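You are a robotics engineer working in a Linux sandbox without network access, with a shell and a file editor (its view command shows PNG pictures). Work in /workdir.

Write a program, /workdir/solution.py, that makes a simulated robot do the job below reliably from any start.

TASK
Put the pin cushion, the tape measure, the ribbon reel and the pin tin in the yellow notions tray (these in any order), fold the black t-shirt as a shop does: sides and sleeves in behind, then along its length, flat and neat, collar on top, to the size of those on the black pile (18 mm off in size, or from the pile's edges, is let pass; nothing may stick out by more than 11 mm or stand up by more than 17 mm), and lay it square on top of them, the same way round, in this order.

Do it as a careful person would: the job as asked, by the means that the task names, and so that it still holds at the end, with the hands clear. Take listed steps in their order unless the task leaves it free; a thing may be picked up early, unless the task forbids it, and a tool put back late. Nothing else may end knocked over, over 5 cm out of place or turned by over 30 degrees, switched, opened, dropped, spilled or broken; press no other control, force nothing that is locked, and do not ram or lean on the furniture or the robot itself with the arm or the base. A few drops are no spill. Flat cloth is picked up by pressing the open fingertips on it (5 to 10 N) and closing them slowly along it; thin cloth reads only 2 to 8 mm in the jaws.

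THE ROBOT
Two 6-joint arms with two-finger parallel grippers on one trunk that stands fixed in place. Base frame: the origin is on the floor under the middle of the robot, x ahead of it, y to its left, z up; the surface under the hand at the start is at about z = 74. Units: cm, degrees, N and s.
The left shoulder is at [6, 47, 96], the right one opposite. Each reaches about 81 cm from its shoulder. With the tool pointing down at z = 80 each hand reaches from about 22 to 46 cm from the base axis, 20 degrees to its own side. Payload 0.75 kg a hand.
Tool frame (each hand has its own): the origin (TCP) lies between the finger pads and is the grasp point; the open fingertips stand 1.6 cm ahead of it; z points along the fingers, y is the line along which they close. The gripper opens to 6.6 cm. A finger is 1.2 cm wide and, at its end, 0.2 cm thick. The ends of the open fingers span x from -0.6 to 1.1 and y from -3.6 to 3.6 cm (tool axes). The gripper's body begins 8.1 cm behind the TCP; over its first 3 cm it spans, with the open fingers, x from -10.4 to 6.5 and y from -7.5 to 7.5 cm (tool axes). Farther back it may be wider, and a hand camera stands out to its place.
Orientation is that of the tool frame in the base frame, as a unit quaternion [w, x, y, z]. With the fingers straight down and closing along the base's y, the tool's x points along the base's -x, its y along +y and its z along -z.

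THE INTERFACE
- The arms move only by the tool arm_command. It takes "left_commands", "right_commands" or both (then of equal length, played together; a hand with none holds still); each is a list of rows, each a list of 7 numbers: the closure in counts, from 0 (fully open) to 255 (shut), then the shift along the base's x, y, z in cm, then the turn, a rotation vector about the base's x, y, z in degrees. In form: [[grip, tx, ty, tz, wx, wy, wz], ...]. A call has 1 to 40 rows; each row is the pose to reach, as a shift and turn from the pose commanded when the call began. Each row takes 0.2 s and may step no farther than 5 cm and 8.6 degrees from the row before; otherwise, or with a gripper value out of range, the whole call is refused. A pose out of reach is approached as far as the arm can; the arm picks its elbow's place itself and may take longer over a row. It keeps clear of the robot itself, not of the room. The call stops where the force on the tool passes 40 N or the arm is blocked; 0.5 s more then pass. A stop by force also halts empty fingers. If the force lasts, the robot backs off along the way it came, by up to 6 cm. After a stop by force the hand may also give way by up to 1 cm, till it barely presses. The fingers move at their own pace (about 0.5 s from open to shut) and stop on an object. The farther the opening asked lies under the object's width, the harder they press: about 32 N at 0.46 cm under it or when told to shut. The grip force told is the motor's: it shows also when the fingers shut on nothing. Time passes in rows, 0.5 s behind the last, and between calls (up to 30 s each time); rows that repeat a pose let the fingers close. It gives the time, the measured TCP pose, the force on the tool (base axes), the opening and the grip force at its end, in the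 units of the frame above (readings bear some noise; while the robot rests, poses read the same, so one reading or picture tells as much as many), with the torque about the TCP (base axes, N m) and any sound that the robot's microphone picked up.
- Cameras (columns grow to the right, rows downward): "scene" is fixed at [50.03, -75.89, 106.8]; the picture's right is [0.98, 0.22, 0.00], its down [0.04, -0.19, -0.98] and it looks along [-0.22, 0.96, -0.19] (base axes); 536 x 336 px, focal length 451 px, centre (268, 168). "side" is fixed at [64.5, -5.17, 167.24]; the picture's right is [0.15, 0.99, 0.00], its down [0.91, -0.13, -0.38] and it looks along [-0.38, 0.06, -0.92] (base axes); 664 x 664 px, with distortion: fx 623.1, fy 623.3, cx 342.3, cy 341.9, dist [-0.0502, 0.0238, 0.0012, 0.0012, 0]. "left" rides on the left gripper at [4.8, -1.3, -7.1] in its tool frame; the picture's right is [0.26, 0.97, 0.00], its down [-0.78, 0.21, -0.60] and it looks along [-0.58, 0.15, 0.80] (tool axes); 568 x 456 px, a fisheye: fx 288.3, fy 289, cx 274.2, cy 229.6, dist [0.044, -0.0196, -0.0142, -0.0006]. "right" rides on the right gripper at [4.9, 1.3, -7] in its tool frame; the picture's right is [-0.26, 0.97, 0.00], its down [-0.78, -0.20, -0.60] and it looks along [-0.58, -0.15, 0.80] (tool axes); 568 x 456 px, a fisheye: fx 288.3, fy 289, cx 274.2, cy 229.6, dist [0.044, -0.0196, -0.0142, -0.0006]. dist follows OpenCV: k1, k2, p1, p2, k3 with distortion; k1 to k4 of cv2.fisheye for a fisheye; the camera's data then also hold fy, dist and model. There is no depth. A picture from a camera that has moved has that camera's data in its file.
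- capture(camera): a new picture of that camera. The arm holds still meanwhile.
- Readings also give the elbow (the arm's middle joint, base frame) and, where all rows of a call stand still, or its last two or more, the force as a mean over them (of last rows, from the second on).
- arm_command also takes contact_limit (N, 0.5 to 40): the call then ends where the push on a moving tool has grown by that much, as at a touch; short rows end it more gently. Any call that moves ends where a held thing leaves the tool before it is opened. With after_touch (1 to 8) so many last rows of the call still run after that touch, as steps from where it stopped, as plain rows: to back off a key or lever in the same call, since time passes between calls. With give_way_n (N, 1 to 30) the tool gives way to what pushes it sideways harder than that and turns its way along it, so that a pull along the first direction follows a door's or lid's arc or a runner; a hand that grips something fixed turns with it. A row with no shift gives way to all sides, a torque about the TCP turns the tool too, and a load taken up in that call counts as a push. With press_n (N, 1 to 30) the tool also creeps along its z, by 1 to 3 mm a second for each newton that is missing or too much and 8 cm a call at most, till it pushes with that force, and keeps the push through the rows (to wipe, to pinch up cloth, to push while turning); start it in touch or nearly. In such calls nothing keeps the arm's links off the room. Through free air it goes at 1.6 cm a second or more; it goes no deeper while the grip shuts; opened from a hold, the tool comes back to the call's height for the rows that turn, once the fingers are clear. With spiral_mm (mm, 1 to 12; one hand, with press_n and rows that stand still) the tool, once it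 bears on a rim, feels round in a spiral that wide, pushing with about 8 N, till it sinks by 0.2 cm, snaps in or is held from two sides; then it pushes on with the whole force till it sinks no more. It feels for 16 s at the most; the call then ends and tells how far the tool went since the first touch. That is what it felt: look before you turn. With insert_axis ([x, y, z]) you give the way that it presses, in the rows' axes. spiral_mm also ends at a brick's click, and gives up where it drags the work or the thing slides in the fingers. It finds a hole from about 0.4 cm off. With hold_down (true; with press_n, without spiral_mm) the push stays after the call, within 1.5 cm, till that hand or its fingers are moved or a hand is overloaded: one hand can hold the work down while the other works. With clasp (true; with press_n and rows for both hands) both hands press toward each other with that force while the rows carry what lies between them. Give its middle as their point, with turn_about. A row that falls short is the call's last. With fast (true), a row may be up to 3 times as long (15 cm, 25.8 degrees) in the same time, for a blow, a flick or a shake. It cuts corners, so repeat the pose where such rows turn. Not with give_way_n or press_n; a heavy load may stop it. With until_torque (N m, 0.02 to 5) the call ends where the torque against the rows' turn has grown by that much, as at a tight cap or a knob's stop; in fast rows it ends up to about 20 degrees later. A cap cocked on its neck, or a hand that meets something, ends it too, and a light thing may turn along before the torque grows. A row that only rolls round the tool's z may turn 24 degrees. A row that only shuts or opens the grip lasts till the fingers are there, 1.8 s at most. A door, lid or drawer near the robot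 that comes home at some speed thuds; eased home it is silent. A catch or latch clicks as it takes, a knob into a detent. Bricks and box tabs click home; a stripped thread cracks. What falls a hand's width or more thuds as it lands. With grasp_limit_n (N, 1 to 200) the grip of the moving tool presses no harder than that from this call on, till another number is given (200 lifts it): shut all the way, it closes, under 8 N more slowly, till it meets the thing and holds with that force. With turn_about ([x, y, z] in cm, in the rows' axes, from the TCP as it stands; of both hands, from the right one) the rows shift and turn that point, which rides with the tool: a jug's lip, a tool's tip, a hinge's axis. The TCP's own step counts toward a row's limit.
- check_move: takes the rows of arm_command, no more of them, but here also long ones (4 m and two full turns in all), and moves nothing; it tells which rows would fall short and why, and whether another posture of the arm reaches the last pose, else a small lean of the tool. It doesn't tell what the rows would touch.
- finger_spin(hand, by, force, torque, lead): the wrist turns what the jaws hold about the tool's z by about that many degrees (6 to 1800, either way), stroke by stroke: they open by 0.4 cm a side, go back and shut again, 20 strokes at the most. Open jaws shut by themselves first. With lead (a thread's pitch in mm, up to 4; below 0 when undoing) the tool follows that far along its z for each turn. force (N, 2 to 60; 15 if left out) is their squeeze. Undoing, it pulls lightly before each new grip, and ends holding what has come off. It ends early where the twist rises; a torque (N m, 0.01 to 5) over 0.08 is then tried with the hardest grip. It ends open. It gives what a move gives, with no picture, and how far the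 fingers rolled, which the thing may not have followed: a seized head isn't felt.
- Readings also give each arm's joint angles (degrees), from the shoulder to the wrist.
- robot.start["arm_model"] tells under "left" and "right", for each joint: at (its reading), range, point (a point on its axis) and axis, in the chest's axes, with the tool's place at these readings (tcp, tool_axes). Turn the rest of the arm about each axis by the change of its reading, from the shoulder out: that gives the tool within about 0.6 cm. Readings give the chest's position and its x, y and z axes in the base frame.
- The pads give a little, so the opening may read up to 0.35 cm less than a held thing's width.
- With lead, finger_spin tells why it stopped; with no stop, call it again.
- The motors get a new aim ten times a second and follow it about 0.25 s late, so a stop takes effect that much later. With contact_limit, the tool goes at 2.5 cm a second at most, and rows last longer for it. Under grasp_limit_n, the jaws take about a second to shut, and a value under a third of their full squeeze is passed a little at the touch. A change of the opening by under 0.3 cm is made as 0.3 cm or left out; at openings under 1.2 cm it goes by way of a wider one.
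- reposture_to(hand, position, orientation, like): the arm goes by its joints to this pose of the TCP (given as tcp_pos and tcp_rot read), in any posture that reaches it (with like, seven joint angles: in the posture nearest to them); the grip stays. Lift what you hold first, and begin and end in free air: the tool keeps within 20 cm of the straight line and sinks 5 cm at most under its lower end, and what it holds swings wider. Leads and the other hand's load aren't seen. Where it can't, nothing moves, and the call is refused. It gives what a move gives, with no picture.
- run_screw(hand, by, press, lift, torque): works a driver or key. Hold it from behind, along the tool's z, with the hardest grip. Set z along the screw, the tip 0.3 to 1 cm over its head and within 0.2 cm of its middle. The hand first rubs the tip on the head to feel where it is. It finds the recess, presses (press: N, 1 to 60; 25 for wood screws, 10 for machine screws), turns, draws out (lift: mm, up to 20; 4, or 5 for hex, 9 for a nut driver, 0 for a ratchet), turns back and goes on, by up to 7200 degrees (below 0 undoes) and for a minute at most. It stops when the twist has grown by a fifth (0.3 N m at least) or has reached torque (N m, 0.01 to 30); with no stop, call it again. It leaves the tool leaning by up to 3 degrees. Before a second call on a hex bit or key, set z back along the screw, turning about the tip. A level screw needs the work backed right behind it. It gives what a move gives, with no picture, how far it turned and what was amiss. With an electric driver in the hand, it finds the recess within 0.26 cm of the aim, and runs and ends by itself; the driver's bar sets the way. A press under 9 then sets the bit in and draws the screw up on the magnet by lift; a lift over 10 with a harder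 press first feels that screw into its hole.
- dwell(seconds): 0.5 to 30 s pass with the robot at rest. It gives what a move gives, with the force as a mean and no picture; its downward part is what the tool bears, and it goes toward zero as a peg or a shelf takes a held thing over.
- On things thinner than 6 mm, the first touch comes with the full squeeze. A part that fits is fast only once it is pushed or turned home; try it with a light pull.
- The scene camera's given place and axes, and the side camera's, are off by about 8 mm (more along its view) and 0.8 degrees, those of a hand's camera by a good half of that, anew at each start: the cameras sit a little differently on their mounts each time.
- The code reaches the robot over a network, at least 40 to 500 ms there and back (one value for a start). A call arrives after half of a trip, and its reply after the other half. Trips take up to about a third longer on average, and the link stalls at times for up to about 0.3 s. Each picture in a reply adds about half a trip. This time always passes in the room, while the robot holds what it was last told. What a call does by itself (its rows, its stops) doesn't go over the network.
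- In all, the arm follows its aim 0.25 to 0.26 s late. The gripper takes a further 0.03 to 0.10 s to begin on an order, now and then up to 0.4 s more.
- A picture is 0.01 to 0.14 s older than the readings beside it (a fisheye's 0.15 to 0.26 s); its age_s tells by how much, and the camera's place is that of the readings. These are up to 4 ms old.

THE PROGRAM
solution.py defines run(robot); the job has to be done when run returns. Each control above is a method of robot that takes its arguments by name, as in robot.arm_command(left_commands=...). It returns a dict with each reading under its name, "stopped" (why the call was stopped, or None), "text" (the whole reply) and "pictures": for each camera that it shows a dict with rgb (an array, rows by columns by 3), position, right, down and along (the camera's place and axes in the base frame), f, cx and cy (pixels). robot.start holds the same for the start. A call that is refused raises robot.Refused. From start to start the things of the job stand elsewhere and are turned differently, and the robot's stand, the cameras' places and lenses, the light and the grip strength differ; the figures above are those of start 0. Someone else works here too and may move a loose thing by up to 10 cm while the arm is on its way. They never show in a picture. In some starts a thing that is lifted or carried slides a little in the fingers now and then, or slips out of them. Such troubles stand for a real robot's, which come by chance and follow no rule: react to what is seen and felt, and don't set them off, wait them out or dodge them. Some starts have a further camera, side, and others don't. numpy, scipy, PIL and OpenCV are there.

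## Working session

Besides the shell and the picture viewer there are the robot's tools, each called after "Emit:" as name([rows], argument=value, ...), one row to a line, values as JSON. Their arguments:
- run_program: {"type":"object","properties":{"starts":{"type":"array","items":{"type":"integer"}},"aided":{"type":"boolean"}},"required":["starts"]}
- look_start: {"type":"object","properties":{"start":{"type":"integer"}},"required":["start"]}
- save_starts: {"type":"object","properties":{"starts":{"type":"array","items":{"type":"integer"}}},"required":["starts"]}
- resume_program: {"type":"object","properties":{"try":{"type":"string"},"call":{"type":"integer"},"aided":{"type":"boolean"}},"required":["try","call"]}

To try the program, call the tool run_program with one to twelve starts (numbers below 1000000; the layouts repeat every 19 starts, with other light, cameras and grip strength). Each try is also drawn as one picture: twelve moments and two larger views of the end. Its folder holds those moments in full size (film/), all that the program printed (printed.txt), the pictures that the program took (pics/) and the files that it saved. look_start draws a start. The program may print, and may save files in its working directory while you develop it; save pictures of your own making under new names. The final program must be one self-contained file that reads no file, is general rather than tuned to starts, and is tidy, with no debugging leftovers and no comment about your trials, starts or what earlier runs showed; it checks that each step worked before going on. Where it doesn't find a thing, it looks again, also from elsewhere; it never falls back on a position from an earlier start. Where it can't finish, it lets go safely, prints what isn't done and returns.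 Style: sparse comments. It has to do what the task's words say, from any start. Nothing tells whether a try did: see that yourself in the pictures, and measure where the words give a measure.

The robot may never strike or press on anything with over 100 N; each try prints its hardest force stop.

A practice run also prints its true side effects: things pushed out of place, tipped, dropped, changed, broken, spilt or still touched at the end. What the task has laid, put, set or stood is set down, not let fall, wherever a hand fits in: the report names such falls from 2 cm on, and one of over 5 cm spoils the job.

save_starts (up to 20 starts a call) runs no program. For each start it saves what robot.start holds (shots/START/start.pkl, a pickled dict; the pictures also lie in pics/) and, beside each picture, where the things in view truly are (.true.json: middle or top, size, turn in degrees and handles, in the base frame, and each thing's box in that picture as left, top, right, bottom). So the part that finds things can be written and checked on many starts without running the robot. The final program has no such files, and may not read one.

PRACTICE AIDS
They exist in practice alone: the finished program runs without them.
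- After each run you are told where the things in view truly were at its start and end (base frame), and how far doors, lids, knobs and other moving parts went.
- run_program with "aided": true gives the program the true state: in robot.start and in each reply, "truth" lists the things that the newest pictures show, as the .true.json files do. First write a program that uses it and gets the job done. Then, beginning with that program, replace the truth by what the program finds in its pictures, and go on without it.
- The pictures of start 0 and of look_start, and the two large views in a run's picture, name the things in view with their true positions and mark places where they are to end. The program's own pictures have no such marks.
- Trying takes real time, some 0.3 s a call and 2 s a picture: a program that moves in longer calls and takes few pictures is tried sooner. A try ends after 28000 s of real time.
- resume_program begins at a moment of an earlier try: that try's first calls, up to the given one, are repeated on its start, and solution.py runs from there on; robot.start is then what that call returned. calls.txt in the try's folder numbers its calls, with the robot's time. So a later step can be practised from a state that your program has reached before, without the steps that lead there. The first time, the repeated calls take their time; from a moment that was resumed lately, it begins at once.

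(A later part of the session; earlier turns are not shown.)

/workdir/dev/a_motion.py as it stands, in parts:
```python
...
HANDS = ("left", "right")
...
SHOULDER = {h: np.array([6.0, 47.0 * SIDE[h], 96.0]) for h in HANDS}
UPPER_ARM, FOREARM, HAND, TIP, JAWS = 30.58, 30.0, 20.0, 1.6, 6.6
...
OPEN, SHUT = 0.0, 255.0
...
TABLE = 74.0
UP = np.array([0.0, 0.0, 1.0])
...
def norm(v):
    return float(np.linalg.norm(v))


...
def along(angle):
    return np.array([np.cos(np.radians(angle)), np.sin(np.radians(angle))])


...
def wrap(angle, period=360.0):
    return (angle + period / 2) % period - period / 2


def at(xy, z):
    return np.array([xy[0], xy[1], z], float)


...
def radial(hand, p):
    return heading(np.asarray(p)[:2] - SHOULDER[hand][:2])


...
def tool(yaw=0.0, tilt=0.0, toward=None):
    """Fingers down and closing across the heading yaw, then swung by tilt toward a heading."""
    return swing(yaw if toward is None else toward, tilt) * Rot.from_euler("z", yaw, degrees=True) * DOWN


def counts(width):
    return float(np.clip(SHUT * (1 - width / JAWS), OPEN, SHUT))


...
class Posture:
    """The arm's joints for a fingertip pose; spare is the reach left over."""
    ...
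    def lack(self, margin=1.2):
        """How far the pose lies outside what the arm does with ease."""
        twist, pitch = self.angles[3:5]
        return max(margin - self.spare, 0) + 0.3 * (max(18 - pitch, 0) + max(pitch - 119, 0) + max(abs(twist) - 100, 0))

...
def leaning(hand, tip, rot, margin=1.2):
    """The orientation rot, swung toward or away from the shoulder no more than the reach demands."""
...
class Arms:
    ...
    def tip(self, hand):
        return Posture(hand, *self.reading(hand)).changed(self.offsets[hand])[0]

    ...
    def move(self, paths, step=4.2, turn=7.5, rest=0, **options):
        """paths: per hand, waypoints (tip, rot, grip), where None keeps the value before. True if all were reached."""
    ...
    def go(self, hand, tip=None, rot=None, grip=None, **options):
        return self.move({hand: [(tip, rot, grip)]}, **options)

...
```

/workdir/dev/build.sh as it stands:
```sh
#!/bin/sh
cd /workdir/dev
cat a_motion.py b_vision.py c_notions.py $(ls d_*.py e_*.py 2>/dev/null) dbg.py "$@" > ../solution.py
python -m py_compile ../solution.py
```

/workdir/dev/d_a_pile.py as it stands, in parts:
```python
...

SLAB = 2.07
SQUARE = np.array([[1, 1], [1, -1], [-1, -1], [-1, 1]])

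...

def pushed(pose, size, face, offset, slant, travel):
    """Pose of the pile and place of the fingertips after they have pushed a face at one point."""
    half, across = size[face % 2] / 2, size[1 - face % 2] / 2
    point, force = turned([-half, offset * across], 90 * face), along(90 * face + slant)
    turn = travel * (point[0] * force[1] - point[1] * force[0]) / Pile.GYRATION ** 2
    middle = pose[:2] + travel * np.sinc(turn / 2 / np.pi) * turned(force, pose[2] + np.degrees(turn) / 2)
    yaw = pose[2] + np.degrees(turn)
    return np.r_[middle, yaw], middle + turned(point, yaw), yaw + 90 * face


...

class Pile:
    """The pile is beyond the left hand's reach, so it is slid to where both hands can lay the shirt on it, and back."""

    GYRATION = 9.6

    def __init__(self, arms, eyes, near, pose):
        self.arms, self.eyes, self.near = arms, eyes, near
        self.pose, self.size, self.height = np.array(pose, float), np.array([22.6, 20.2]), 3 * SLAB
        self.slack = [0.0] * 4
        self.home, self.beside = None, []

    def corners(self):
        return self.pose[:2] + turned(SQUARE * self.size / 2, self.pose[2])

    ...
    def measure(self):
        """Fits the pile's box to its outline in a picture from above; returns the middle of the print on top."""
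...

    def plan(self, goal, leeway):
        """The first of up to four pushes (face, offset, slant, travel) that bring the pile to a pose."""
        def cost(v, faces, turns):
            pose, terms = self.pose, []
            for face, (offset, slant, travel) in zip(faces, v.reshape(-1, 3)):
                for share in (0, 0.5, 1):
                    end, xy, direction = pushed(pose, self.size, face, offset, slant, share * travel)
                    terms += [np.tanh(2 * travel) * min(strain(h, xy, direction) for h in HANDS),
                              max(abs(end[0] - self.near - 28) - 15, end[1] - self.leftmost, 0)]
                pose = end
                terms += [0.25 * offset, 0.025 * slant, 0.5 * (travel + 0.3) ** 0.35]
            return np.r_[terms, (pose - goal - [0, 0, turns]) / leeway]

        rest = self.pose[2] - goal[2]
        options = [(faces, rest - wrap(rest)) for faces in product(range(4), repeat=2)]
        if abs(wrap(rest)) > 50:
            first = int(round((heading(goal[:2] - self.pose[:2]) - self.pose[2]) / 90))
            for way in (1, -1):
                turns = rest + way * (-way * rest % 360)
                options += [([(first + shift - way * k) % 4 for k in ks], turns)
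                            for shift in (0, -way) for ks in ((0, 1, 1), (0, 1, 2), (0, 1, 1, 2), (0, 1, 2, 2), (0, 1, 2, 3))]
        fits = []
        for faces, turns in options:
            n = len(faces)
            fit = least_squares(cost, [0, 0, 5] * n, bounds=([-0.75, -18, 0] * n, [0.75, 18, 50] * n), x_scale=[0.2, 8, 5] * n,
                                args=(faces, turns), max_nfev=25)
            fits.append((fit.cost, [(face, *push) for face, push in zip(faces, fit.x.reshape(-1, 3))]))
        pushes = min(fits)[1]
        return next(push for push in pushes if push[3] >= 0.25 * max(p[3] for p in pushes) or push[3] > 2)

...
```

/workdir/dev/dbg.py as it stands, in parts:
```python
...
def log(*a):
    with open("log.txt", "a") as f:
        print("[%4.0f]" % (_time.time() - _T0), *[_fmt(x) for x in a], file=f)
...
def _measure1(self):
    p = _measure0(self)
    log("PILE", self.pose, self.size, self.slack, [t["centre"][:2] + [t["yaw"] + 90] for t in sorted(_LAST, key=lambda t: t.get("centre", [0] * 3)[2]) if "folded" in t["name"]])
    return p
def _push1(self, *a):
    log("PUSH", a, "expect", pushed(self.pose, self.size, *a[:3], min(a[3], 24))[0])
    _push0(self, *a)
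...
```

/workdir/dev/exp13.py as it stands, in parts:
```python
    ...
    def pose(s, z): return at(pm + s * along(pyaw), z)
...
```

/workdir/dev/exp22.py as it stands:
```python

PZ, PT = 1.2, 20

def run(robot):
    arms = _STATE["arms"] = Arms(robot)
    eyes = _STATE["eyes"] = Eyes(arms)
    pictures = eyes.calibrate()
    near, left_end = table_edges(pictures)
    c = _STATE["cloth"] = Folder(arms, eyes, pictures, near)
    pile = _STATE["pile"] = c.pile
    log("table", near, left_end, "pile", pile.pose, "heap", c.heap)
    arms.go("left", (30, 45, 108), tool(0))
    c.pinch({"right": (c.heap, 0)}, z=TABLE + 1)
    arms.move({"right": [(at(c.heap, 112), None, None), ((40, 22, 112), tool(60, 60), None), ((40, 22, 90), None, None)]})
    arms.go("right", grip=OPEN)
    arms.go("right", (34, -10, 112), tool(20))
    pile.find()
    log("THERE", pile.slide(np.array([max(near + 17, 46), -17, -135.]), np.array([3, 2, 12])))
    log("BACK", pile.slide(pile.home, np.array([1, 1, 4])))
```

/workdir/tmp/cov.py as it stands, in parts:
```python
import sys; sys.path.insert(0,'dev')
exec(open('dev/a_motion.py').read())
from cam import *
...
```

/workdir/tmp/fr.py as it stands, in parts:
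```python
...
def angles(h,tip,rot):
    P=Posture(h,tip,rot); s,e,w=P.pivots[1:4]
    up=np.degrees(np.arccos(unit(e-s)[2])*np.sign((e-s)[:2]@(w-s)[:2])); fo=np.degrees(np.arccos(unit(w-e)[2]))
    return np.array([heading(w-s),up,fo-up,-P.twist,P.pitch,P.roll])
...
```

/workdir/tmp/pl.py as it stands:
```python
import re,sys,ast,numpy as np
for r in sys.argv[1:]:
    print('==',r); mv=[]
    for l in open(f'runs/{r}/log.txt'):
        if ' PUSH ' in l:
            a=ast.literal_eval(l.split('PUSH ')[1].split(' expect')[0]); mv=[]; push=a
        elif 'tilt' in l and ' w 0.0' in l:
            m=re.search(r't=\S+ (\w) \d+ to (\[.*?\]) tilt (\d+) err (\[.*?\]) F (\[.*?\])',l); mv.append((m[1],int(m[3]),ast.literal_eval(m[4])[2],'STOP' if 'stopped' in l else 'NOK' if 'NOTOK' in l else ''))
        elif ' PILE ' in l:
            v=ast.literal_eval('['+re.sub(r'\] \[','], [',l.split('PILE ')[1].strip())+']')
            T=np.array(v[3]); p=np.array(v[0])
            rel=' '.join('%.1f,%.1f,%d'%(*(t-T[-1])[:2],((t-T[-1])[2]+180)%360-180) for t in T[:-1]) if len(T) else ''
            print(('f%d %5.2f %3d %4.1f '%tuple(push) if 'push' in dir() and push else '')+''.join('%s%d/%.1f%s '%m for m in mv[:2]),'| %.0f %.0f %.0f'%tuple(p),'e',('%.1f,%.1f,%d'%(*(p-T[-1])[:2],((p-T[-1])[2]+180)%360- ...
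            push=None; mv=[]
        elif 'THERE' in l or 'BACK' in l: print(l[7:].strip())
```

```bash
cd /workdir; tail -8 runs/030_start5/log.txt | cut -c1-330; cp dev/d_a_pile.py dev/old/pile_point.py; python - <<'E'
s=open('dev/a_motion.py').read()
s=s.replace("    return np.array([np.cos(np.radians(angle)), np.sin(np.radians(angle))])","    return np.stack([np.cos(np.radians(angle)), np.sin(np.radians(angle))], -1)")
s=s.replace('''        twist, pitch = self.angles[3:5]
        return max(margin - self.spare, 0) + 0.3 * (max(18 - pitch, 0) + max(pitch - 119, 0) + max(abs(twist) - 100, 0))''','''        twist, pitch, roll = self.angles[3:]
        beyond = max(18 - pitch, pitch - 119, 0) + max(abs(twist) - 100, 0) + max(abs(roll) - 165, 0)
        return max(margin - self.spare, 0) + 0.3 * beyond''')
open('dev/a_motion.py','w').write(s)
s=open('dev/d_a_pile.py').read()
a=s.index('def pushed('); b=s.index('class Pile:')
s=s[:a]+'''def pushed(pose, size, face, rate, travel):
    """Pose of the pile, and place and heading of the open fingers, after they have pushed a face along an arc (rate in degrees/cm)."""
    turn = rate * travel
    way = pose[..., 2] + 90 * face + turn
    middle = pose[..., :2] + (travel * np.sinc(turn / 360))[..., None] * along(way - turn / 2)
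    lever = np.clip(1.6 * rate, -4.6, 4.6)
    fingers = middle - (size[face % 2] / 2)[..., None] * along(way) - lever[..., None] * along(way + 90)
    return np.concatenate([middle, (pose[..., 2] + turn)[..., None]], -1), fingers, way


def strain(hand, fingers, way):
    """How far upright fingers that push in a heading lie outside the hand's reach."""
    offset = fingers - SHOULDER[hand][:2]
    reach = np.linalg.norm(offset, axis=-1)
    outward = np.maximum((offset * along(way)).sum(-1) / reach, 0)
    return np.maximum(np.maximum(reach - 59.5 - 5 * outward, 29 - fingers[..., 0]), 0)


'''+s[b:]
s=s.replace("    GYRATION = 9.6\n\n","")
s=s.replace("        self.slack = [0.0] * 4\n","")
a=s.index('    def plan(self')
s=s[:a]+'''    def options(self, poses, pushes, goal):
        """For each pose and push: the pose that it leads to, its price, and the hand that makes it."""
        face, rate, travel = pushes.T
        size, strains = self.size + 2 * RIM, np.zeros((2, len(poses), len(pushes)))
        for share in (0, 0.5, 1):
            ends, fingers, way = pushed(poses[:, None], size, face.astype(int), rate, share * travel)
            strains = np.maximum(strains, [strain(h, fingers - 2 * (share == 0) * along(way), way) for h in HANDS])
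        astray = (ends[..., 0] < min(self.near + 14, goal[0] - 2)) | (ends[..., 1] > max(goal[1], self.pose[1]) + 3)
        astray |= ends[..., 1] < min(goal[1], self.pose[1]) - 5
        price = 1 + 0.015 * travel + 0.0001 * (rate * travel) ** 2 + 0.5 * strains.min(0) ** 2 + 50 * astray
        return ends, price, 1 - strains[::-1].argmin(0)

    def plan(self, goal, leeway):
        """The next push on the cheapest way to a pose, found on a lattice that gets finer near the goal; None if it is there."""
        rest = wrap(self.pose - goal)
        cell = np.array([1, 1, 4]) * np.clip(norm(rest / [1, 1, 4]) / 7, 0.6, 2.5)
        low, high = np.minimum(rest / cell, 0).astype(int) - [7, 7, 18], np.maximum(rest / cell, 0).astype(int) + [7, 7, 18]
        low[2], high[2] = -18, 18
        lattice = np.mgrid[low[0]:high[0] + 1, low[1]:high[1] + 1, low[2]:high[2] + 1].reshape(3, -1).T * cell

        def pushes(rates, travels):
            return np.array([p for p in product(range(4), np.linspace(-4.2, 4.2, rates), cell[0] * travels) if abs(p[1] * p[2]) < 75])

        def index(poses):
            place = np.round(wrap(poses - goal) / cell).astype(int)
            inside = ((place >= low) & (place <= high)).all(-1)
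            return np.where(inside, np.ravel_multi_index(np.moveaxis(place - low, -1, 0), high - low + 1, "clip"), -1)

        def stopping(poses):
            return 1.5 * ((wrap(poses - goal) / leeway) ** 2).sum(-1)

        ends, price, _ = self.options(goal + lattice, pushes(7, np.array([1, 2, 3.3, 5, 7, 10, 13])), goal)
        after, value = index(ends), np.r_[stopping(goal + lattice), np.inf]
        for _ in range(8):
            onward = np.r_[(price + value[after]).min(1), np.inf]
            value = np.minimum(value, onward)
        choice = pushes(15, np.arange(0.5, 13, 0.35))
        (ends,), (price,), (hands,) = self.options(self.pose[None], choice, goal)
        total = price + np.minimum(stopping(ends), onward[index(ends)] + 0.2)
        best = total.argmin()
        return (HANDS[hands[best]], int(choice[best, 0]), *choice[best, 1:]) if total[best] < stopping(self.pose) else None

    def push(self, hand, face, rate, travel):
        """Pushes with the flanks of both open fingers, tips below the lowest shirt's rim, which also keeps the shirts in line."""
        arms = self.arms
        ends, fingers, ways = pushed(self.pose, self.size + 2 * RIM, np.array(face), np.array(rate), np.linspace(0, travel, 9))
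        fingers = np.vstack([fingers[0] - 3 * along(ways[0]), fingers])
        flip = 180 * (abs(wrap(ways[4] - radial(hand, fingers[5]))) > 90)
        path = []
        for xy, way in zip(fingers, np.r_[ways[0], ways]):
            poses = [(at(xy, TABLE + PZ + 0.015 * tilt), tool(way + flip, tilt, way)) for tilt in PT]
            path.append((*min(poses, key=lambda pose: Posture(hand, *pose).lack()), OPEN))
        start, rot, _ = path[0]
        if arms.move({hand: [(at(start, TABLE + 18), rot, OPEN), (start + 3 * UP, rot, None), path[0]]}):
            arms.move({hand: path[1:]}, step=1.4, turn=4, rest=1)
        self.last = arms.tip(hand), ways[-1]
        end = arms.aim[hand][0] - at(2.5 * along(ways[-1]), -0.3)
        arms.move({hand: [(end, None, None), (at(end, TABLE + 17), None, None)]})
        if hand == "left":
            arms.go(hand, (36, 28, 104), tool(), OPEN)
        self.pose = ends[-1]
        self.measure()

    def slide(self, goal, leeway):
        """Pushes the pile to a pose; returns how many times the leeway is left."""
        for _ in range(14):
            push = self.plan(goal, leeway)
            if push is None:
                break
            self.push(*push)
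        return norm(wrap(self.pose - goal) / leeway)
'''
s=s.replace("SLAB = 2.07\n","SLAB, RIM = 2.07, 0.9\n")
open('dev/d_a_pile.py','w').write(s)
s=open('dev/dbg.py').read()
s=s.replace("self.pose, self.size, self.slack, [","self.pose, self.size, np.r_[getattr(self, 'last', (0, 0))], [")
s=s.replace('''log("PUSH", a, "expect", pushed(self.pose, self.size, *a[:3], min(a[3], 24))[0])''','''log("PUSH", (a[1], a[2], 0, a[3]), "expect", pushed(self.pose, self.size, *map(np.array, a[1:]))[0])''')
open('dev/dbg.py','w').write(s)
E
sed -i 's/^PZ, PT = .*/PZ, PT = 0.3, (8, 4, 0, 12, 16, 20)/; s/-17, -135.\]), np.array(\[3, 2, 12\])/-16, -128.]), np.array([4, 3, 16])/; s/np.array(\[1, 1, 4\])/np.array([1.5, 1.5, 6])/' dev/exp22.py; dev/build.sh exp22.py
cat > tmp/t.py <<'E'
exec(open('tmp/ld.py').read())
rng=np.random.default_rng(0)
for near,home in [(29,(58,-60,-17)),(29,(47,-55,10)),(33,(61,-55,-29)),(29,(57,-42,-27)),(23.5,(46.7,-63.5,32)),(18.5,(40,-69,30)),(29,(62,-69,33)),(29,(62,-60,-33))]:
    p=Pile(None,None,near,home); t=time.time(); out=[]
    for goal,lee in ((np.array([max(near+17,46),-16,-128.]),np.array([4,3,16])),(np.array(home,float),np.array([1.5,1.5,6]))):
        seq=[]
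        for k in range(12):
            a=p.plan(goal,lee)
            if a is None: break
            pr=p.options(p.pose[None],np.array([a[1:]]),goal)[1][0,0]
            p.pose=pushed(p.pose,p.size,*map(np.array,a[1:]))[0]+rng.normal(size=3)*[.5,.5,1.5]*min(1,a[3]/10)
            seq.append('%s%d:%d/%d%s'%(a[0][0],a[1],a[3],a[2]*a[3],'!%.1f'%pr if pr>2.3 else ''))
        out.append(' '.join(seq)+' -> '+str(np.round(wrap(p.pose-goal))))
    print(home,*out,'%.0fs'%(time.time()-t),sep='\n   ')
E
python tmp/t.py
```

```text
[ 637] #91 pic right {'own_corners': [[45.4, 17.8, 74.2], [43.1, 22.4, 77.1], [47.3, 22.2, 76.8], [35.8, 25.1, 74.1]], 'neck': [47.2, 28.4, 74.2], 'lies_open': 0.15, 'top_z': 86.0}
[ 637] PILE [45.95, -44.37, -62.65] [22.21, 20.07] [0.08, -0.72, 0.51, -0.29] [[43.9, -40.0, -61.0], [46.8, -44.5, -58.0], [46.8, -44.5, -63.0]]
[ 637] PUSH [0, -0.1, -13.12, 23.01] expect [60.0, -61.68, -12.97]
[ 642] #92 t=236.5 r 14 to [38.8, -32.7, 75.2] tilt 19 err [0.1, -0.3, 1.2] F [1, 1, 3] w 0.06  stopped in row 14 (right hand): the force on the tool passed its limit at 40 N (the readings are from after the stop); the commanded pose is now the measured one NOTOK
[ 642] TEXT ['stops so far: 2, the hardest at 40 N', 'stopped in row 14 (right hand): the force on the tool passed its limit at 40 N (the readings are from after the stop); the commanded pose is now the measured one']
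[ 645] #93 t=238.2 r 5 to [36.5, -32.5, 91.0] tilt 20 err [-0.2, -0.1, 0.2] F [1, -1, -2] w 0.0   
[ 648] #94 t=241.3 r 12 to [53.7, -58.7, 111.0] tilt 6 err [0.1, -0.0, -0.4] F [-6, 0, -3] w 6.54   
[ 649] #95 pic right {'own_corners': [[45.4, 17.8, 74.2], [43.1, 22.4, 77.1], [47.3, 22.2, 76.8], [35.8, 25.1, 74.1]], 'neck': [47.2, 28.4, 74.2], 'lies_open': 0.15, 'top_z': 86.0}
(58, -60, -17)
   r1:10/19 r1:17/10 r1:13/16 r3:3/9 r1:10/0 r3:7/-30 r1:4/-19 r2:4/-19 r0:7/-30 r0:3/-11 r2:5/-21 r3:6/-25 -> [-1. -0.  5.]
   r1:1/1 r3:3/10 r0:11/35 r0:30/36 r0:1/4 r3:8/16 -> [-0.  0.  3.]
   59s
(47, -55, 10)
   r1:11/-49 r2:10/-39 r2:19/-47 -> [ 2. -1.  5.]
   r3:4/19!2.6 r0:13/48 r0:13/-8 r3:3/16 r3:2/8 r3:12/45 -> [-1.  1.  1.]
   28s
(61, -55, -29)
   r3:3/16 r1:19/35 r1:7/-8 r1:11/14 r1:5/-13 r1:1/0 r3:1/0 r1:1/0 r3:1/0 r3:1/0 r1:1/0 r3:1/0 -> [ -1.  -1. 145.]
   r3:30/-18 r3:4/-10 r0:3/-16 r0:5/-3 -> [-0.  1. -1.]
   40s
(57, -42, -27)
   r3:4/-2 r2:10/-26 r2:23/-69 -> [ 1. -0.  5.]
   r3:2/2 r1:3/8 r3:3/-1 l0:2/8 r0:17/53 r0:12/22 -> [ 0. -0. -5.]
   36s
(46.7, -63.5, 32)
   r1:28/-68 r2:10/-45 r2:12/-45 -> [-1.  0.  1.]
   r3:6/27 r0:19/58 r3:8/29 r3:12/22 r3:14/17 r1:1/4 -> [ 0. -0.  0.]
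   32s
(40, -69, 30)
   r1:15/-36 r1:20/-49 r2:22/-66 -> [-0. -1.  5.]
   r3:3/10 r0:19/58 r3:24/57 r3:14/26 -> [-0. -1. -0.]
   30s
(62, -69, 33)
   r3:3/16 r2:4/14!18.6 r2:1/3 r0:1/-3!3.6 r2:1/3 r0:1/-3!3.7 r2:1/3 r0:1/-3!3.6 r2:1/2 r0:1/-3!3.2 r2:1/2 r0:1/-3!2.6 -> [  16.  -60. -170.]
   r0:0/-2 r0:0/-2 r2:0/2!3.4 r0:0/-1 r2:0/1!3.1 r0:0/-1 r2:0/1!3.4 r0:0/-1 r2:0/1!3.4 r0:0/-1 r2:0/1!3.6 r2:2/7!2.5 -> [-1. -8. 34.]
   107s
(62, -60, -33)
   r3:5/10 r3:1/1 r1:24/29 r3:1/4 r1:30/36 r1:3/-4 r3:8/-34 r1:3/-16 r0:3/-10 r2:7/-30 r0:8/-29 r3:5/-21 -> [-3. -5. 22.]
   r0:22/40 r0:10/13 r0:8/15 r0:5/0 r1:2/2 -> [0. 0. 0.]
   57s
```

```bash
cd /workdir; python - <<'E'
s=open('dev/d_a_pile.py').read()
a=s.index('    def plan(self'); b=s.index('    def push(self')
s=s[:a]+'''    def plan(self, goal, leeway):
        """The first push (hand, face, rate, travel) on the cheapest way to a pose; None if no push is worth making."""
        def left_over(poses):
            return 1.5 * ((wrap(poses - goal) / leeway) ** 2).sum(-1)

        cell = np.array([1, 1, 4]) * np.clip(norm(wrap(self.pose - goal) / [1, 1, 4]) / 8, 0.4, 2.0)
        travels = cell[0] * np.array([1, 2, 3, 4.5, 6, 8, 10.5, 14])
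        pushes = np.array([p for p in product(range(4), np.linspace(-4.2, 4.2, 9), travels) if abs(p[1] * p[2]) < 75])
        poses, costs, firsts = self.pose[None], np.zeros(1), np.zeros((1, 0))
        best, least = None, left_over(self.pose)
        for depth in range(9):
            ends, price, hands = self.options(poses, pushes, goal)
            firsts = np.repeat(firsts, len(pushes), 0) if depth else np.c_[hands[0], pushes]
            poses, costs = ends.reshape(-1, 3), (costs[:, None] + price).ravel()
            total = costs + left_over(poses)
            if total.min() < least:
                best, least = firsts[total.argmin()], total.min()
            rest = wrap(poses - goal)
            outlook = costs + np.maximum(1, np.hypot(np.hypot(rest[:, 0], rest[:, 1]) / 18, rest[:, 2] / 45))
            keep = np.flatnonzero(outlook < min(least, costs.min() + 12))
            keep = keep[np.argsort(outlook[keep])]
            keep = keep[np.sort(np.unique(np.round(rest[keep] / cell) @ [1, 1e3, 1e6], return_index=True)[1])][:4000]
            if not len(keep):
                break
            poses, costs, firsts = poses[keep], costs[keep], firsts[keep]
        return None if best is None else (HANDS[int(best[0])], int(best[1]), *best[2:])

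'''+s[b:]
open('dev/d_a_pile.py','w').write(s)
E
dev/build.sh exp22.py; sed -i 's/(29,(62,-69,33)),(29,(62,-60,-33))/(29,(60,-62,-13)),(29,(44,-61,-17))/' tmp/t.py; python tmp/t.py
```

```text
(58, -60, -17)
   r1:16/33 r1:4/-16 r1:4/4 r1:16/33 r1:9/-9 r3:6/-25 r0:6/-25 r2:12/-37 r0:6/-25 r1:6/-25 r3:8/-17 -> [-2. -0. -2.]
   r1:6/25 r0:21/66!2.5 r3:21/22 r0:11/0 r3:1/-2 -> [ 1. -0.  2.]
   25s
(47, -55, 10)
   r1:16/-50 r2:16/-33 r2:12/-50 r1:2/-5 -> [-0. -0.  0.]
   r1:4/-4 r3:6/25 r0:21/66 r0:2/4 r3:21/44 -> [ 1. -1.  3.]
   8s
(61, -55, -29)
   r3:4/12 r1:16/33 r1:12/0 r1:12/12 r1:4/-8 r1:2/6 r3:6/-25 r3:4/-4 r0:6/-25 r2:9/-37 r0:4/-16 r2:8/-34 -> [-1.  1. 15.]
   r2:2/8 l0:4/16 r0:4/4 r0:21/0 r0:16/50 -> [-0.  0. -4.]
   37s
(57, -42, -27)
   r3:4/-4 r2:12/-25 r2:21/-66 -> [-0. -1.  5.]
   r1:2/8 r3:4/4 r0:16/50 r0:16/33 -> [ 0. -0. -1.]
   3s
(46.7, -63.5, 32)
   r1:16/-67 r2:9/-37 r2:28/-58 -> [ 1.  0. -6.]
   r1:21/-44 r1:16/-67 r2:9/-37 r3:5/-10 r2:8/-36 -> [-0.  0. -1.]
   5s
(40, -69, 30)
   r1:28/-58 r1:9/-28 r2:21/-66 -> [ 1. -0.  3.]
   r1:9/-37 r1:21/-66 r2:9/-37 r2:21/-66 -> [ 1. -0. -3.]
   5s
(60, -62, -13)
   r1:28/29 r1:12/25 r1:9/-9 r3:4/0 r1:9/9 r1:2/-2 r3:9/-37 r3:4/-4 r0:4/-16 r2:12/-50 r0:4/-10 r3:2/-12 -> [-2. -4. 30.]
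   r0:16/33 r0:21/22 r3:6/0 r0:8/26 r1:1/1 -> [-0. -0. -2.]
   34s
(44, -61, -17)
   r1:9/-37 r2:12/-12 r2:28/-58 -> [-0.  1.  2.]
   r3:4/8 r1:2/8 l0:4/12 r0:28/58 r3:21/22 -> [-0.  1. -1.]
   8s
```

```bash
cd /workdir; python - <<'E'
s=open('dev/d_a_pile.py').read()
a=s.index('def pushed('); b=s.index('class Pile:')
s=s[:a]+'''def pushed(pose, size, face, rate, travel, opening=JAWS):
    """Pose of the pile, and place and heading of the fingers, after they have pushed a face along an arc (rate in degrees/cm)."""
    turn = rate * travel
    way = pose[..., 2] + 90 * face + turn
    middle = pose[..., :2] + (travel * np.sinc(turn / 360))[..., None] * along(way - turn / 2)
    lever = np.clip(1.6 * rate, opening / 2 - 7.9, 7.9 - opening / 2)
    fingers = middle - (size[face % 2] / 2)[..., None] * along(way) - lever[..., None] * along(way + 90)
    return np.concatenate([middle, (pose[..., 2] + turn)[..., None]], -1), fingers, way


def strain(hand, fingers, way):
    """The price of a push in a heading: some where the fingers have to lean, much where they cannot get to."""
    offset = fingers - SHOULDER[hand][:2]
    reach = np.linalg.norm(offset, axis=-1)
    limit = 61.5 + np.clip(4.5 + 13 * (offset * along(way)).sum(-1) / reach, 0, 4.5)
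    return 0.12 * np.maximum(reach - 59.5, 0) + np.maximum(np.maximum(reach - limit, 29 - fingers[..., 0]), 0) ** 2


'''+s[b:]
s=s.replace("0.5 * strains.min(0) ** 2","strains.min(0)")
a=s.index('        ends, fingers, ways = pushed(self.pose, self.size + 2'); b=s.index('        start, rot, _ = path[0]')
s=s[:a]+'''        opening = JAWS
        for _ in range(2):
            ends, fingers, ways = pushed(self.pose, self.size + 2 * RIM, np.array(face), np.array(rate), np.linspace(0, travel, 9), opening)
            fingers, ways = np.vstack([fingers[0] - 3 * along(ways[0]), fingers]), np.r_[ways[0], ways]
            flip = 180 * (abs(wrap(ways[5] - radial(hand, fingers[5]))) > 90)
            rots = [leaning(hand, at(xy, TABLE), tool(way + flip, PT, way)) for xy, way in zip(fingers, ways)]
            slopes = np.abs([rot.as_matrix()[2, :2] for rot in rots])
            opening = min(opening, 0.45 / (slopes[:, 1].max() + 1e-6))
        path = [(at(xy, TABLE + PZ + slope @ [0.9, opening / 2]), rot, counts(opening)) for xy, rot, slope in zip(fingers, rots, slopes)]
'''+s[b:]
s=s.replace("[(at(start, TABLE + 18), rot, OPEN), (start","[(at(start, TABLE + 18), rot, counts(opening)), (start")
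open('dev/d_a_pile.py','w').write(s)
E
sed -i 's/^PZ, PT = .*/PZ, PT = 0.25, 8/' dev/exp22.py; dev/build.sh exp22.py; python tmp/t.py
```

```text
(58, -60, -17)
   r1:6/0 r1:16/33 r1:12/0 r1:16/33 r1:4/-16 r3:9/-37 r0:6/-18 r2:12/-37 r0:6/-25 r1:5/-24 r3:7/-16 -> [-2. -0. -1.]
   r1:4/16 r0:9/28 r0:21/0 r0:6/25 r3:1/0 r0:9/40 -> [2. 1. 4.]
   24s
(47, -55, 10)
   r1:16/-50 r2:21/-66 r2:5/-24 -> [ 1. -0. -2.]
   r3:4/16 r0:21/66 r0:9/-9 r3:16/67 r3:1/-2 -> [-0. -0.  1.]
   5s
(61, -55, -29)
   r3:4/12 r1:21/44 r1:6/-25 r3:4/-16 r0:2/-8 r2:12/-50 r2:12/-50 -> [-0.  1.  6.]
   r2:2/8 l0:4/16 r0:28/29 r0:11/36 -> [-1.  1.  0.]
   17s
(57, -42, -27)
   r2:16/-33!2.3 r2:16/-67 -> [-0.  0. -0.]
   r3:2/8 r0:12/50!2.6 r0:12/12 r0:8/27 r0:1/1 -> [-0. -0. -0.]
   2s
(46.7, -63.5, 32)
   r1:16/-67 r2:16/-50 r2:21/-44 -> [-0.  1.  0.]
   r1:16/-50 r1:16/-67 r2:28/-58 r0:6/-25 -> [ 0. -0. -2.]
   5s
(40, -69, 30)
   r1:28/-58 r1:9/-28 r2:21/-66 -> [ 1. -0. -0.]
   r3:6/25 r0:21/66 r3:28/29 r3:10/34 -> [ 0.  1. -1.]
   6s
(60, -62, -13)
   r1:21/44 r1:12/-25 r3:4/-16 r3:2/-8 r2:16/-67 r2:10/-42 -> [ 1.  2. -1.]
   l0:9/37 r0:28/29 r3:2/-2 r0:16/50 r0:0/3 -> [-0.  0. -0.]
   9s
(44, -61, -17)
   r1:9/-37 r2:12/-12 r2:28/-58 -> [-1.  0.  3.]
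   r3:2/8 r0:12/50 r0:12/50 r3:28/0 -> [-0.  0. -4.]
   5s
```

```bash
cd /workdir; python - <<'E'
s=open('dev/d_a_pile.py').read()
a=s.index('            rest = wrap(poses - goal)\n            outlook'); b=s.index('            if not len(keep)')
s=s[:a]+'''            keep = np.flatnonzero((costs + 1 < least) & (costs < costs.min() + 4))
            keep = keep[np.argsort(costs[keep])]
            cells, cheapest = np.unique(np.round(wrap(poses[keep] - goal) / cell) @ [1, 1e3, 1e6], return_index=True)
            keep = keep[cheapest[~np.isin(cells, visited)]]
            keep, visited = keep[np.argsort(total[keep])[:6000]], np.r_[visited, cells]
'''+s[b:]
s=s.replace("best, least = None, left_over(self.pose)","best, least, visited = None, left_over(self.pose), []")
open('dev/d_a_pile.py','w').write(s)
E
dev/build.sh exp22.py; python tmp/t.py
```

```text
(58, -60, -17)
   r1:6/0 r1:16/33 r1:12/0 r1:16/33 r1:4/-16 r3:9/-37 r0:6/-18 r2:12/-37 r0:6/-25 r1:5/-24 r3:7/-16 -> [-2. -0. -1.]
   r1:4/12 r0:6/18 r0:28/29 r0:12/50 r3:1/-1 -> [ 1. -0.  2.]
   20s
(47, -55, 10)
   r1:16/-50 r2:16/-33 r2:12/-50 r1:2/-5 -> [-0. -0.  0.]
   l0:6/25 r0:16/67 r3:16/50 r3:5/-5 -> [ 1. -0.  3.]
   6s
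(61, -55, -29)
   r3:4/12 r1:16/33 r1:6/-18 r1:4/4 r1:9/18 r1:9/9 r1:4/-8 r3:6/12 r1:4/0 r1:2/-4 r0:4/16 l2:9/37 -> [  -3.   -3. -140.]
   r2:9/18 r2:9/-37 r3:12/-50 r3:9/-37 r0:3/-16 -> [1. 0. 1.]
   30s
(57, -42, -27)
   r2:16/-33!2.3 r2:16/-67 -> [-0.  0. -2.]
   r1:2/4 r3:4/16 r0:12/37 r0:21/44 -> [-0.  1.  2.]
   5s
(46.7, -63.5, 32)
   r1:16/-67 r2:16/-50 r2:21/-44 -> [ 1. -0. -2.]
   r3:4/16 r0:21/66 r3:12/37 r3:16/50 r3:6/0 r0:1/-5 -> [-0. -0.  0.]
   11s
(40, -69, 30)
   r1:28/-58 r1:9/-28 r2:21/-66 -> [0. 1. 5.]
   l0:6/18 r0:16/67 r3:28/29 r3:8/37 -> [-0. -1.  1.]
   11s
(60, -62, -13)
   r1:21/44 r1:21/-22 r3:4/-4 r1:6/-25 r2:12/-37 r0:6/-18 r1:7/-30 r3:6/-21 -> [ 0. -0. -2.]
   r1:4/0 r3:6/25 r0:28/29 r0:4/0 r0:21/66 -> [ 0.  0. -0.]
   16s
(44, -61, -17)
   r1:21/-22 r2:21/-44 r2:10/-45 -> [-1.  1. -2.]
   l0:9/37 r0:9/28 r0:12/25 r3:16/33 r3:6/-13 -> [-1. -0. -3.]
   6s
```

```bash
cd /workdir; python - <<'E'
s=open('dev/d_a_pile.py').read()
a=s.index('def pushed('); b=s.index('def strain(')
s=s[:a]+'''def pushed(pose, size, face, lever, slant, travel, opening=JAWS):
    """The pile's pose, and the fingers' place and heading, after a push that far right of a face's middle."""
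    half = np.where(face % 2, size[1], size[0]) / 2 + RIM
    turn = np.degrees(travel * (lever * np.cos(np.radians(slant)) - half * np.sin(np.radians(slant))) / GYRATION ** 2)
    way = pose[..., 2] + 90 * face + turn
    middle = pose[..., :2] + (travel * np.sinc(turn / 360))[..., None] * along(way + slant - turn / 2)
    lever = np.clip(lever, opening / 2 - 7.9, 7.9 - opening / 2)
    fingers = middle - half[..., None] * along(way) - lever[..., None] * along(way + 90)
    return np.concatenate([middle, (pose[..., 2] + turn)[..., None]], -1), fingers, way


'''+s[b:]
s=s.replace("SLAB, RIM = 2.07, 0.9","SLAB, RIM, GYRATION = 2.07, 0.9, 9.6")
s=s.replace("+ np.maximum(np.maximum(reach - limit, 29 - fingers[..., 0]), 0) ** 2","+ 0.4 * np.maximum(np.maximum(reach - limit, 29.5 - fingers[..., 0]), 0) ** 2")
s=s.replace('''        face, rate, travel = pushes.T
        size, strains = self.size + 2 * RIM, np.zeros((2, len(poses), len(pushes)))
''','''        face, lever, slant, travel = pushes.T
        strains = np.zeros((2, len(poses), len(pushes)))
''')
s=s.replace("pushed(poses[:, None], size, face.astype(int), rate, share * travel)","pushed(poses[:, None], self.size, face, lever, slant, share * travel)")
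s=s.replace("price = 1 + 0.015 * travel + 0.0001 * (rate * travel) ** 2 +","price = 1 + (0.015 + 0.0005 * abs(slant)) * travel + ((ends[..., 2] - poses[:, 2:]) / 100) ** 2 +")
s=s.replace('''        pushes = np.array([p for p in product(range(4), np.linspace(-4.2, 4.2, 9), travels) if abs(p[1] * p[2]) < 75])
''','''        pushes = np.array(list(product(range(4), np.linspace(-6.9, 6.9, 7), (-20, 0, 20), travels)))
        pushes = pushes[abs(pushed(np.zeros(3), self.size, *pushes.T)[0][:, 2]) < 75]
''')
s=s.replace("[:6000]","[:2500]").replace("(HANDS[int(best[0])], int(best[1]), *best[2:])","(HANDS[int(best[0])], *best[1:])")
s=s.replace("def push(self, hand, face, rate, travel)","def push(self, hand, face, lever, slant, travel)").replace("(hand, face, rate, travel)","(hand, face, lever, slant, travel)")
s=s.replace("pushed(self.pose, self.size + 2 * RIM, np.array(face), np.array(rate), np.linspace","pushed(self.pose, self.size, face, lever, slant, np.linspace")
open('dev/d_a_pile.py','w').write(s)
s=open('dev/dbg.py').read()
s=s.replace('''(a[1], a[2], 0, a[3]), "expect", pushed(self.pose, self.size, *map(np.array, a[1:]))[0])''','''a[1:], "expect", pushed(self.pose, self.size, *a[1:])[0])''')
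open('dev/dbg.py','w').write(s)
s=open('tmp/t.py').read()
s=s.replace("p.pose=pushed(p.pose,p.size,*map(np.array,a[1:]))[0]+","old=p.pose;p.pose=pushed(p.pose,p.size,*a[1:])[0]+").replace("a[3]/10","a[4]/10").replace("a[1],a[3],a[2]*a[3]","a[1],a[4],p.pose[2]-old[2]")
open('tmp/t.py','w').write(s)
E
dev/build.sh exp22.py; python tmp/t.py
```

```text
(58, -60, -17)
   r1:12/21 r1:9/-56 r2:28/-73 -> [1. 1. 2.]
   r1:6/30 r0:16/66 r3:28/9 r0:3/4 -> [ 0. -1.  2.]
   12s
(47, -55, 10)
   r1:16/-68 r2:28/-73 -> [ 1. -0. -4.]
   r1:6/38 r0:9/47 r1:2/12 r3:28/41 -> [-1. -0. -2.]
   10s
(61, -55, -29)
   r3:6/23 r1:21/-20 r2:12/-31 r2:16/-68 -> [-0.  2.  2.]
   r1:16/-26 r1:6/30 r0:16/67 r0:6/26 -> [-0. -1.  2.]
   13s
(57, -42, -27)
   r2:21/-60 r2:10/-39 -> [0. 2. 1.]
   r1:6/30 r0:9/28 r0:16/42 -> [ 0. -0.  2.]
   4s
(46.7, -63.5, 32)
   r1:21/-29 r1:16/-70 r2:16/-62 -> [-1.  1. -2.]
   r1:12/30 r0:16/62 r3:12/1 r3:16/66 -> [-0.  1. -1.]
   13s
(40, -69, 30)
   r1:16/-67 r2:12/-50 r2:28/-39 r2:4/0 -> [-0.  0.  1.]
   r1:4/20 r0:28/42 r3:16/47 r3:6/30 r3:5/15 -> [-0.  1. -1.]
   13s
(60, -62, -13)
   r1:21/6 r1:4/-25 r2:16/-45 r2:8/-54 -> [ 0.  1. -4.]
   r1:12/12 r0:21/60 r0:16/17 r0:4/29 -> [ 1. -1.  1.]
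   11s
(44, -61, -17)
   r1:16/-24 r2:21/-62 r2:10/-28 -> [ 0. -2. -4.]
   r1:6/29 r0:28/42 r3:9/23 r3:5/17 -> [ 1.  1. -1.]
   5s
```

```bash
cd /workdir; python - <<'E'
s=open('dev/d_a_pile.py').read()
s=s.replace('''        self.last = arms.tip(hand), ways[-1]
        end = arms.aim[hand][0] - at(2.5 * along(ways[-1]), -0.3)
''','''        got = int(np.linalg.norm(fingers - arms.tip(hand)[:2], axis=1).argmin())
        self.last = arms.tip(hand), ways[got], opening
        end = arms.aim[hand][0] - at(2.5 * along(ways[got]), -0.3)
''').replace("        self.pose = ends[-1]\n","        self.pose = ends[max(got - 1, 0)]\n")
open('dev/d_a_pile.py','w').write(s)
s=open('tmp/pl.py').read()
s=s.replace("elif 'tilt' in l and ' w 0.0' in l:","elif 'tilt' in l:")
s=s.replace("'|',rel)","'|',rel,('gap %.1f dh %d op %.1f'%(((T[0][:2]-v[2][:2])@[np.cos(np.radians(v[2][3])),np.sin(np.radians(v[2][3]))])-(12.2,10.75)[int(round((v[2][3]-T[0][2])/90))%2],(T[0][2]-v[2][3]+45)%90-45,v[2][4]) if len(v[2])>3 and len(T) else ''))")
s=s.replace("rel=' '.join","ex=np.array(exp)-p if 'exp' in dir() else 0*p; rel='x%.0f,%.0f,%.0f | '%(ex[0],ex[1],(ex[2]+180)%360-180)+' '.join").replace("mv=[]; push=a","mv=[]; push=a; exp=ast.literal_eval(l.split('expect ')[1])")
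open('tmp/pl.py','w').write(s)
E
dev/build.sh exp22.py
```

```text
(no output)
```

Emit:
run_program(starts=[0,5,9,16], aided=true)

```text
start 0: the program ran to its end; ended at 255 s after 97 calls; force stops 0; side effects: none; picture: runs/031_start0/film.png
truly, at the start (base frame, cm): pin cushion middle [36.3, 24.5, 75.6], turned -104.0 degrees; yellow notions tray top [52.1, 22.6, 74.4], turned 93.0 degrees; tape measure middle [40.9, 1.6, 75.0], turned 3.0 degrees; ribbon reel middle [35.2, 12.5, 75.1], turned 147.0 degrees; pin tin middle [33.7, 4.4, 75.0], turned -103.0 degrees; black t-shirt middle [47.1, -18.7, 77.0], its own corners (two of the hem, then the upper outer ends) [[39.0, -18.8, 74.2], [46.7, -21.8, 74.4], [48.2, -27.3, 74.1], [39.4, -11.6, 74.1]], the middle of its top edge [57.3, -18.5, 74.9], 18% lying open; notions tray middle [52.1, 22.6, 75.5], turned -87.0 degrees
truly, at the end (base frame, cm): pin cushion middle [36.3, 24.5, 75.6], turned -104.0 degrees; yellow notions tray top [52.1, 22.6, 74.4], turned 93.0 degrees; tape measure middle [40.9, 1.6, 75.0], turned 3.0 degrees; ribbon reel middle [35.2, 12.5, 75.1], turned 147.0 degrees; pin tin middle [33.7, 4.4, 75.0], turned -103.0 degrees; black t-shirt middle [43.4, 24.5, 78.5], its own corners (two of the hem, then the upper outer ends) [[47.9, 19.1, 74.5], [45.3, 23.7, 74.7], [49.2, 23.4, 74.5], [40.9, 25.5, 74.1]], the middle of its top edge [45.6, 30.3, 74.6], 14% lying open; folded black t-shirt middle [45.5, -60.2, 79.2], turned -106.0 degrees; folded black t-shirt middle [45.2, -60.6, 77.1], turned -108.0 degrees; folded black t-shirt middle [45.2, -60.4, 75.0], turned -109.0 degrees

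start 5: the program ran to its end; ended at 222 s after 87 calls; force stops 0; side effects: none; picture: runs/031_start5/film.png
truly, at the start (base frame, cm): pin cushion middle [45.0, 22.1, 75.6], turned -80.0 degrees; yellow notions tray top [63.4, 12.6, 74.4], turned 55.0 degrees; tape measure middle [39.1, 6.8, 75.0], turned -4.0 degrees; ribbon reel middle [46.8, 8.5, 75.1], turned -94.0 degrees; pin tin middle [33.8, 14.9, 75.0], turned -98.0 degrees; black t-shirt middle [63.2, -24.0, 77.0], its own corners (two of the hem, then the upper outer ends) [[55.1, -24.2, 74.2], [62.9, -27.1, 74.4], [64.4, -32.6, 74.1], [55.4, -17.0, 74.1]], the middle of its top edge [73.4, -23.6, 74.9], 18% lying open
truly, at the end (base frame, cm): pin cushion middle [45.0, 22.1, 75.6], turned -80.0 degrees; yellow notions tray top [63.4, 12.6, 74.4], turned 55.0 degrees; tape measure middle [39.1, 6.8, 75.0], turned -4.0 degrees; ribbon reel middle [46.8, 8.5, 75.1], turned -94.0 degrees; pin tin middle [33.8, 14.9, 75.0], turned -98.0 degrees; black t-shirt middle [41.4, 25.4, 78.0], its own corners (two of the hem, then the upper outer ends) [[46.0, 16.9, 74.2], [43.1, 22.8, 76.9], [47.7, 21.3, 74.6], [36.5, 26.6, 74.1]], the middle of its top edge [46.5, 28.6, 74.3], 15% lying open; folded black t-shirt middle [61.2, -61.7, 79.2], turned -104.0 degrees; folded black t-shirt middle [60.7, -62.1, 77.1], turned -103.0 degrees; folded black t-shirt middle [60.5, -61.7, 75.0], turned -105.0 degrees

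start 9: the program ran to its end; ended at 163 s after 77 calls; force stops 0; side effects: none; picture: runs/031_start9/film.png
truly, at the start (base frame, cm): pin cushion middle [41.3, 40.4, 75.6], turned -104.0 degrees; yellow notions tray top [55.1, 25.2, 74.4], turned 81.0 degrees; tape measure middle [31.7, 29.1, 75.0], turned 3.0 degrees; ribbon reel middle [33.3, 37.9, 75.1], turned -85.0 degrees; pin tin middle [30.8, 16.8, 75.0], turned -103.0 degrees; black t-shirt middle [55.9, -15.3, 77.0], its own corners (two of the hem, then the upper outer ends) [[47.9, -16.1, 74.2], [55.8, -18.4, 74.4], [57.8, -23.7, 74.1], [47.6, -8.9, 74.1]], the middle of its top edge [66.0, -14.1, 74.9], 18% lying open; notions tray middle [55.1, 25.2, 75.5], turned -99.0 degrees
truly, at the end (base frame, cm): pin cushion middle [41.3, 40.4, 75.6], turned -104.0 degrees; yellow notions tray top [55.1, 25.2, 74.4], turned 81.0 degrees; tape measure middle [31.7, 29.1, 75.0], turned 3.0 degrees; ribbon reel middle [33.3, 37.9, 75.1], turned -85.0 degrees; pin tin middle [30.8, 16.8, 75.0], turned -103.0 degrees; black t-shirt middle [40.5, 24.7, 77.5], its own corners (two of the hem, then the upper outer ends) [[43.8, 17.6, 74.2], [44.5, 23.2, 75.4], [49.0, 23.8, 74.7], [33.5, 20.6, 74.1]], the middle of its top edge [44.4, 29.0, 74.2], 15% lying open; folded black t-shirt middle [58.2, -42.3, 79.2], turned -116.0 degrees; folded black t-shirt middle [57.6, -42.2, 77.1], turned -118.0 degrees; folded black t-shirt middle [57.1, -42.3, 75.0], turned -122.0 degrees

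start 16: the program ran to its end; ended at 405 s after 137 calls; force stops 0; side effects: none; picture: runs/031_start16/film.png
truly, at the start (base frame, cm): pin cushion middle [51.0, 27.4, 75.6], turned -80.0 degrees; yellow notions tray top [68.5, 17.7, 74.4], turned 123.0 degrees; tape measure middle [45.3, 17.7, 75.0], turned -6.0 degrees; ribbon reel middle [40.3, 31.6, 75.1], turned -85.0 degrees; pin tin middle [47.5, 10.4, 75.0], turned -79.0 degrees; black t-shirt middle [57.8, -22.8, 77.0], its own corners (two of the hem, then the upper outer ends) [[50.5, -19.6, 74.2], [56.3, -25.5, 74.4], [55.3, -31.1, 74.1], [53.7, -13.2, 74.1]], the middle of its top edge [67.2, -26.8, 74.9], 18% lying open
truly, at the end (base frame, cm): pin cushion middle [51.0, 27.4, 75.6], turned -80.0 degrees; yellow notions tray top [68.5, 17.7, 74.4], turned 123.0 degrees; tape measure middle [45.3, 17.7, 75.0], turned -6.0 degrees; ribbon reel middle [40.3, 31.6, 75.1], turned -85.0 degrees; pin tin middle [47.5, 10.4, 75.0], turned -79.0 degrees; black t-shirt middle [40.6, 24.5, 77.9], its own corners (two of the hem, then the upper outer ends) [[42.6, 15.3, 74.2], [40.1, 22.1, 78.6], [47.3, 18.2, 76.1], [36.6, 25.7, 74.1]], the middle of its top edge [49.2, 22.9, 74.1], 14% lying open; folded black t-shirt middle [62.7, -53.3, 79.2], turned -116.0 degrees; folded black t-shirt middle [61.9, -54.0, 77.1], turned -119.0 degrees; folded black t-shirt middle [61.5, -54.3, 75.0], turned -120.0 degrees
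```

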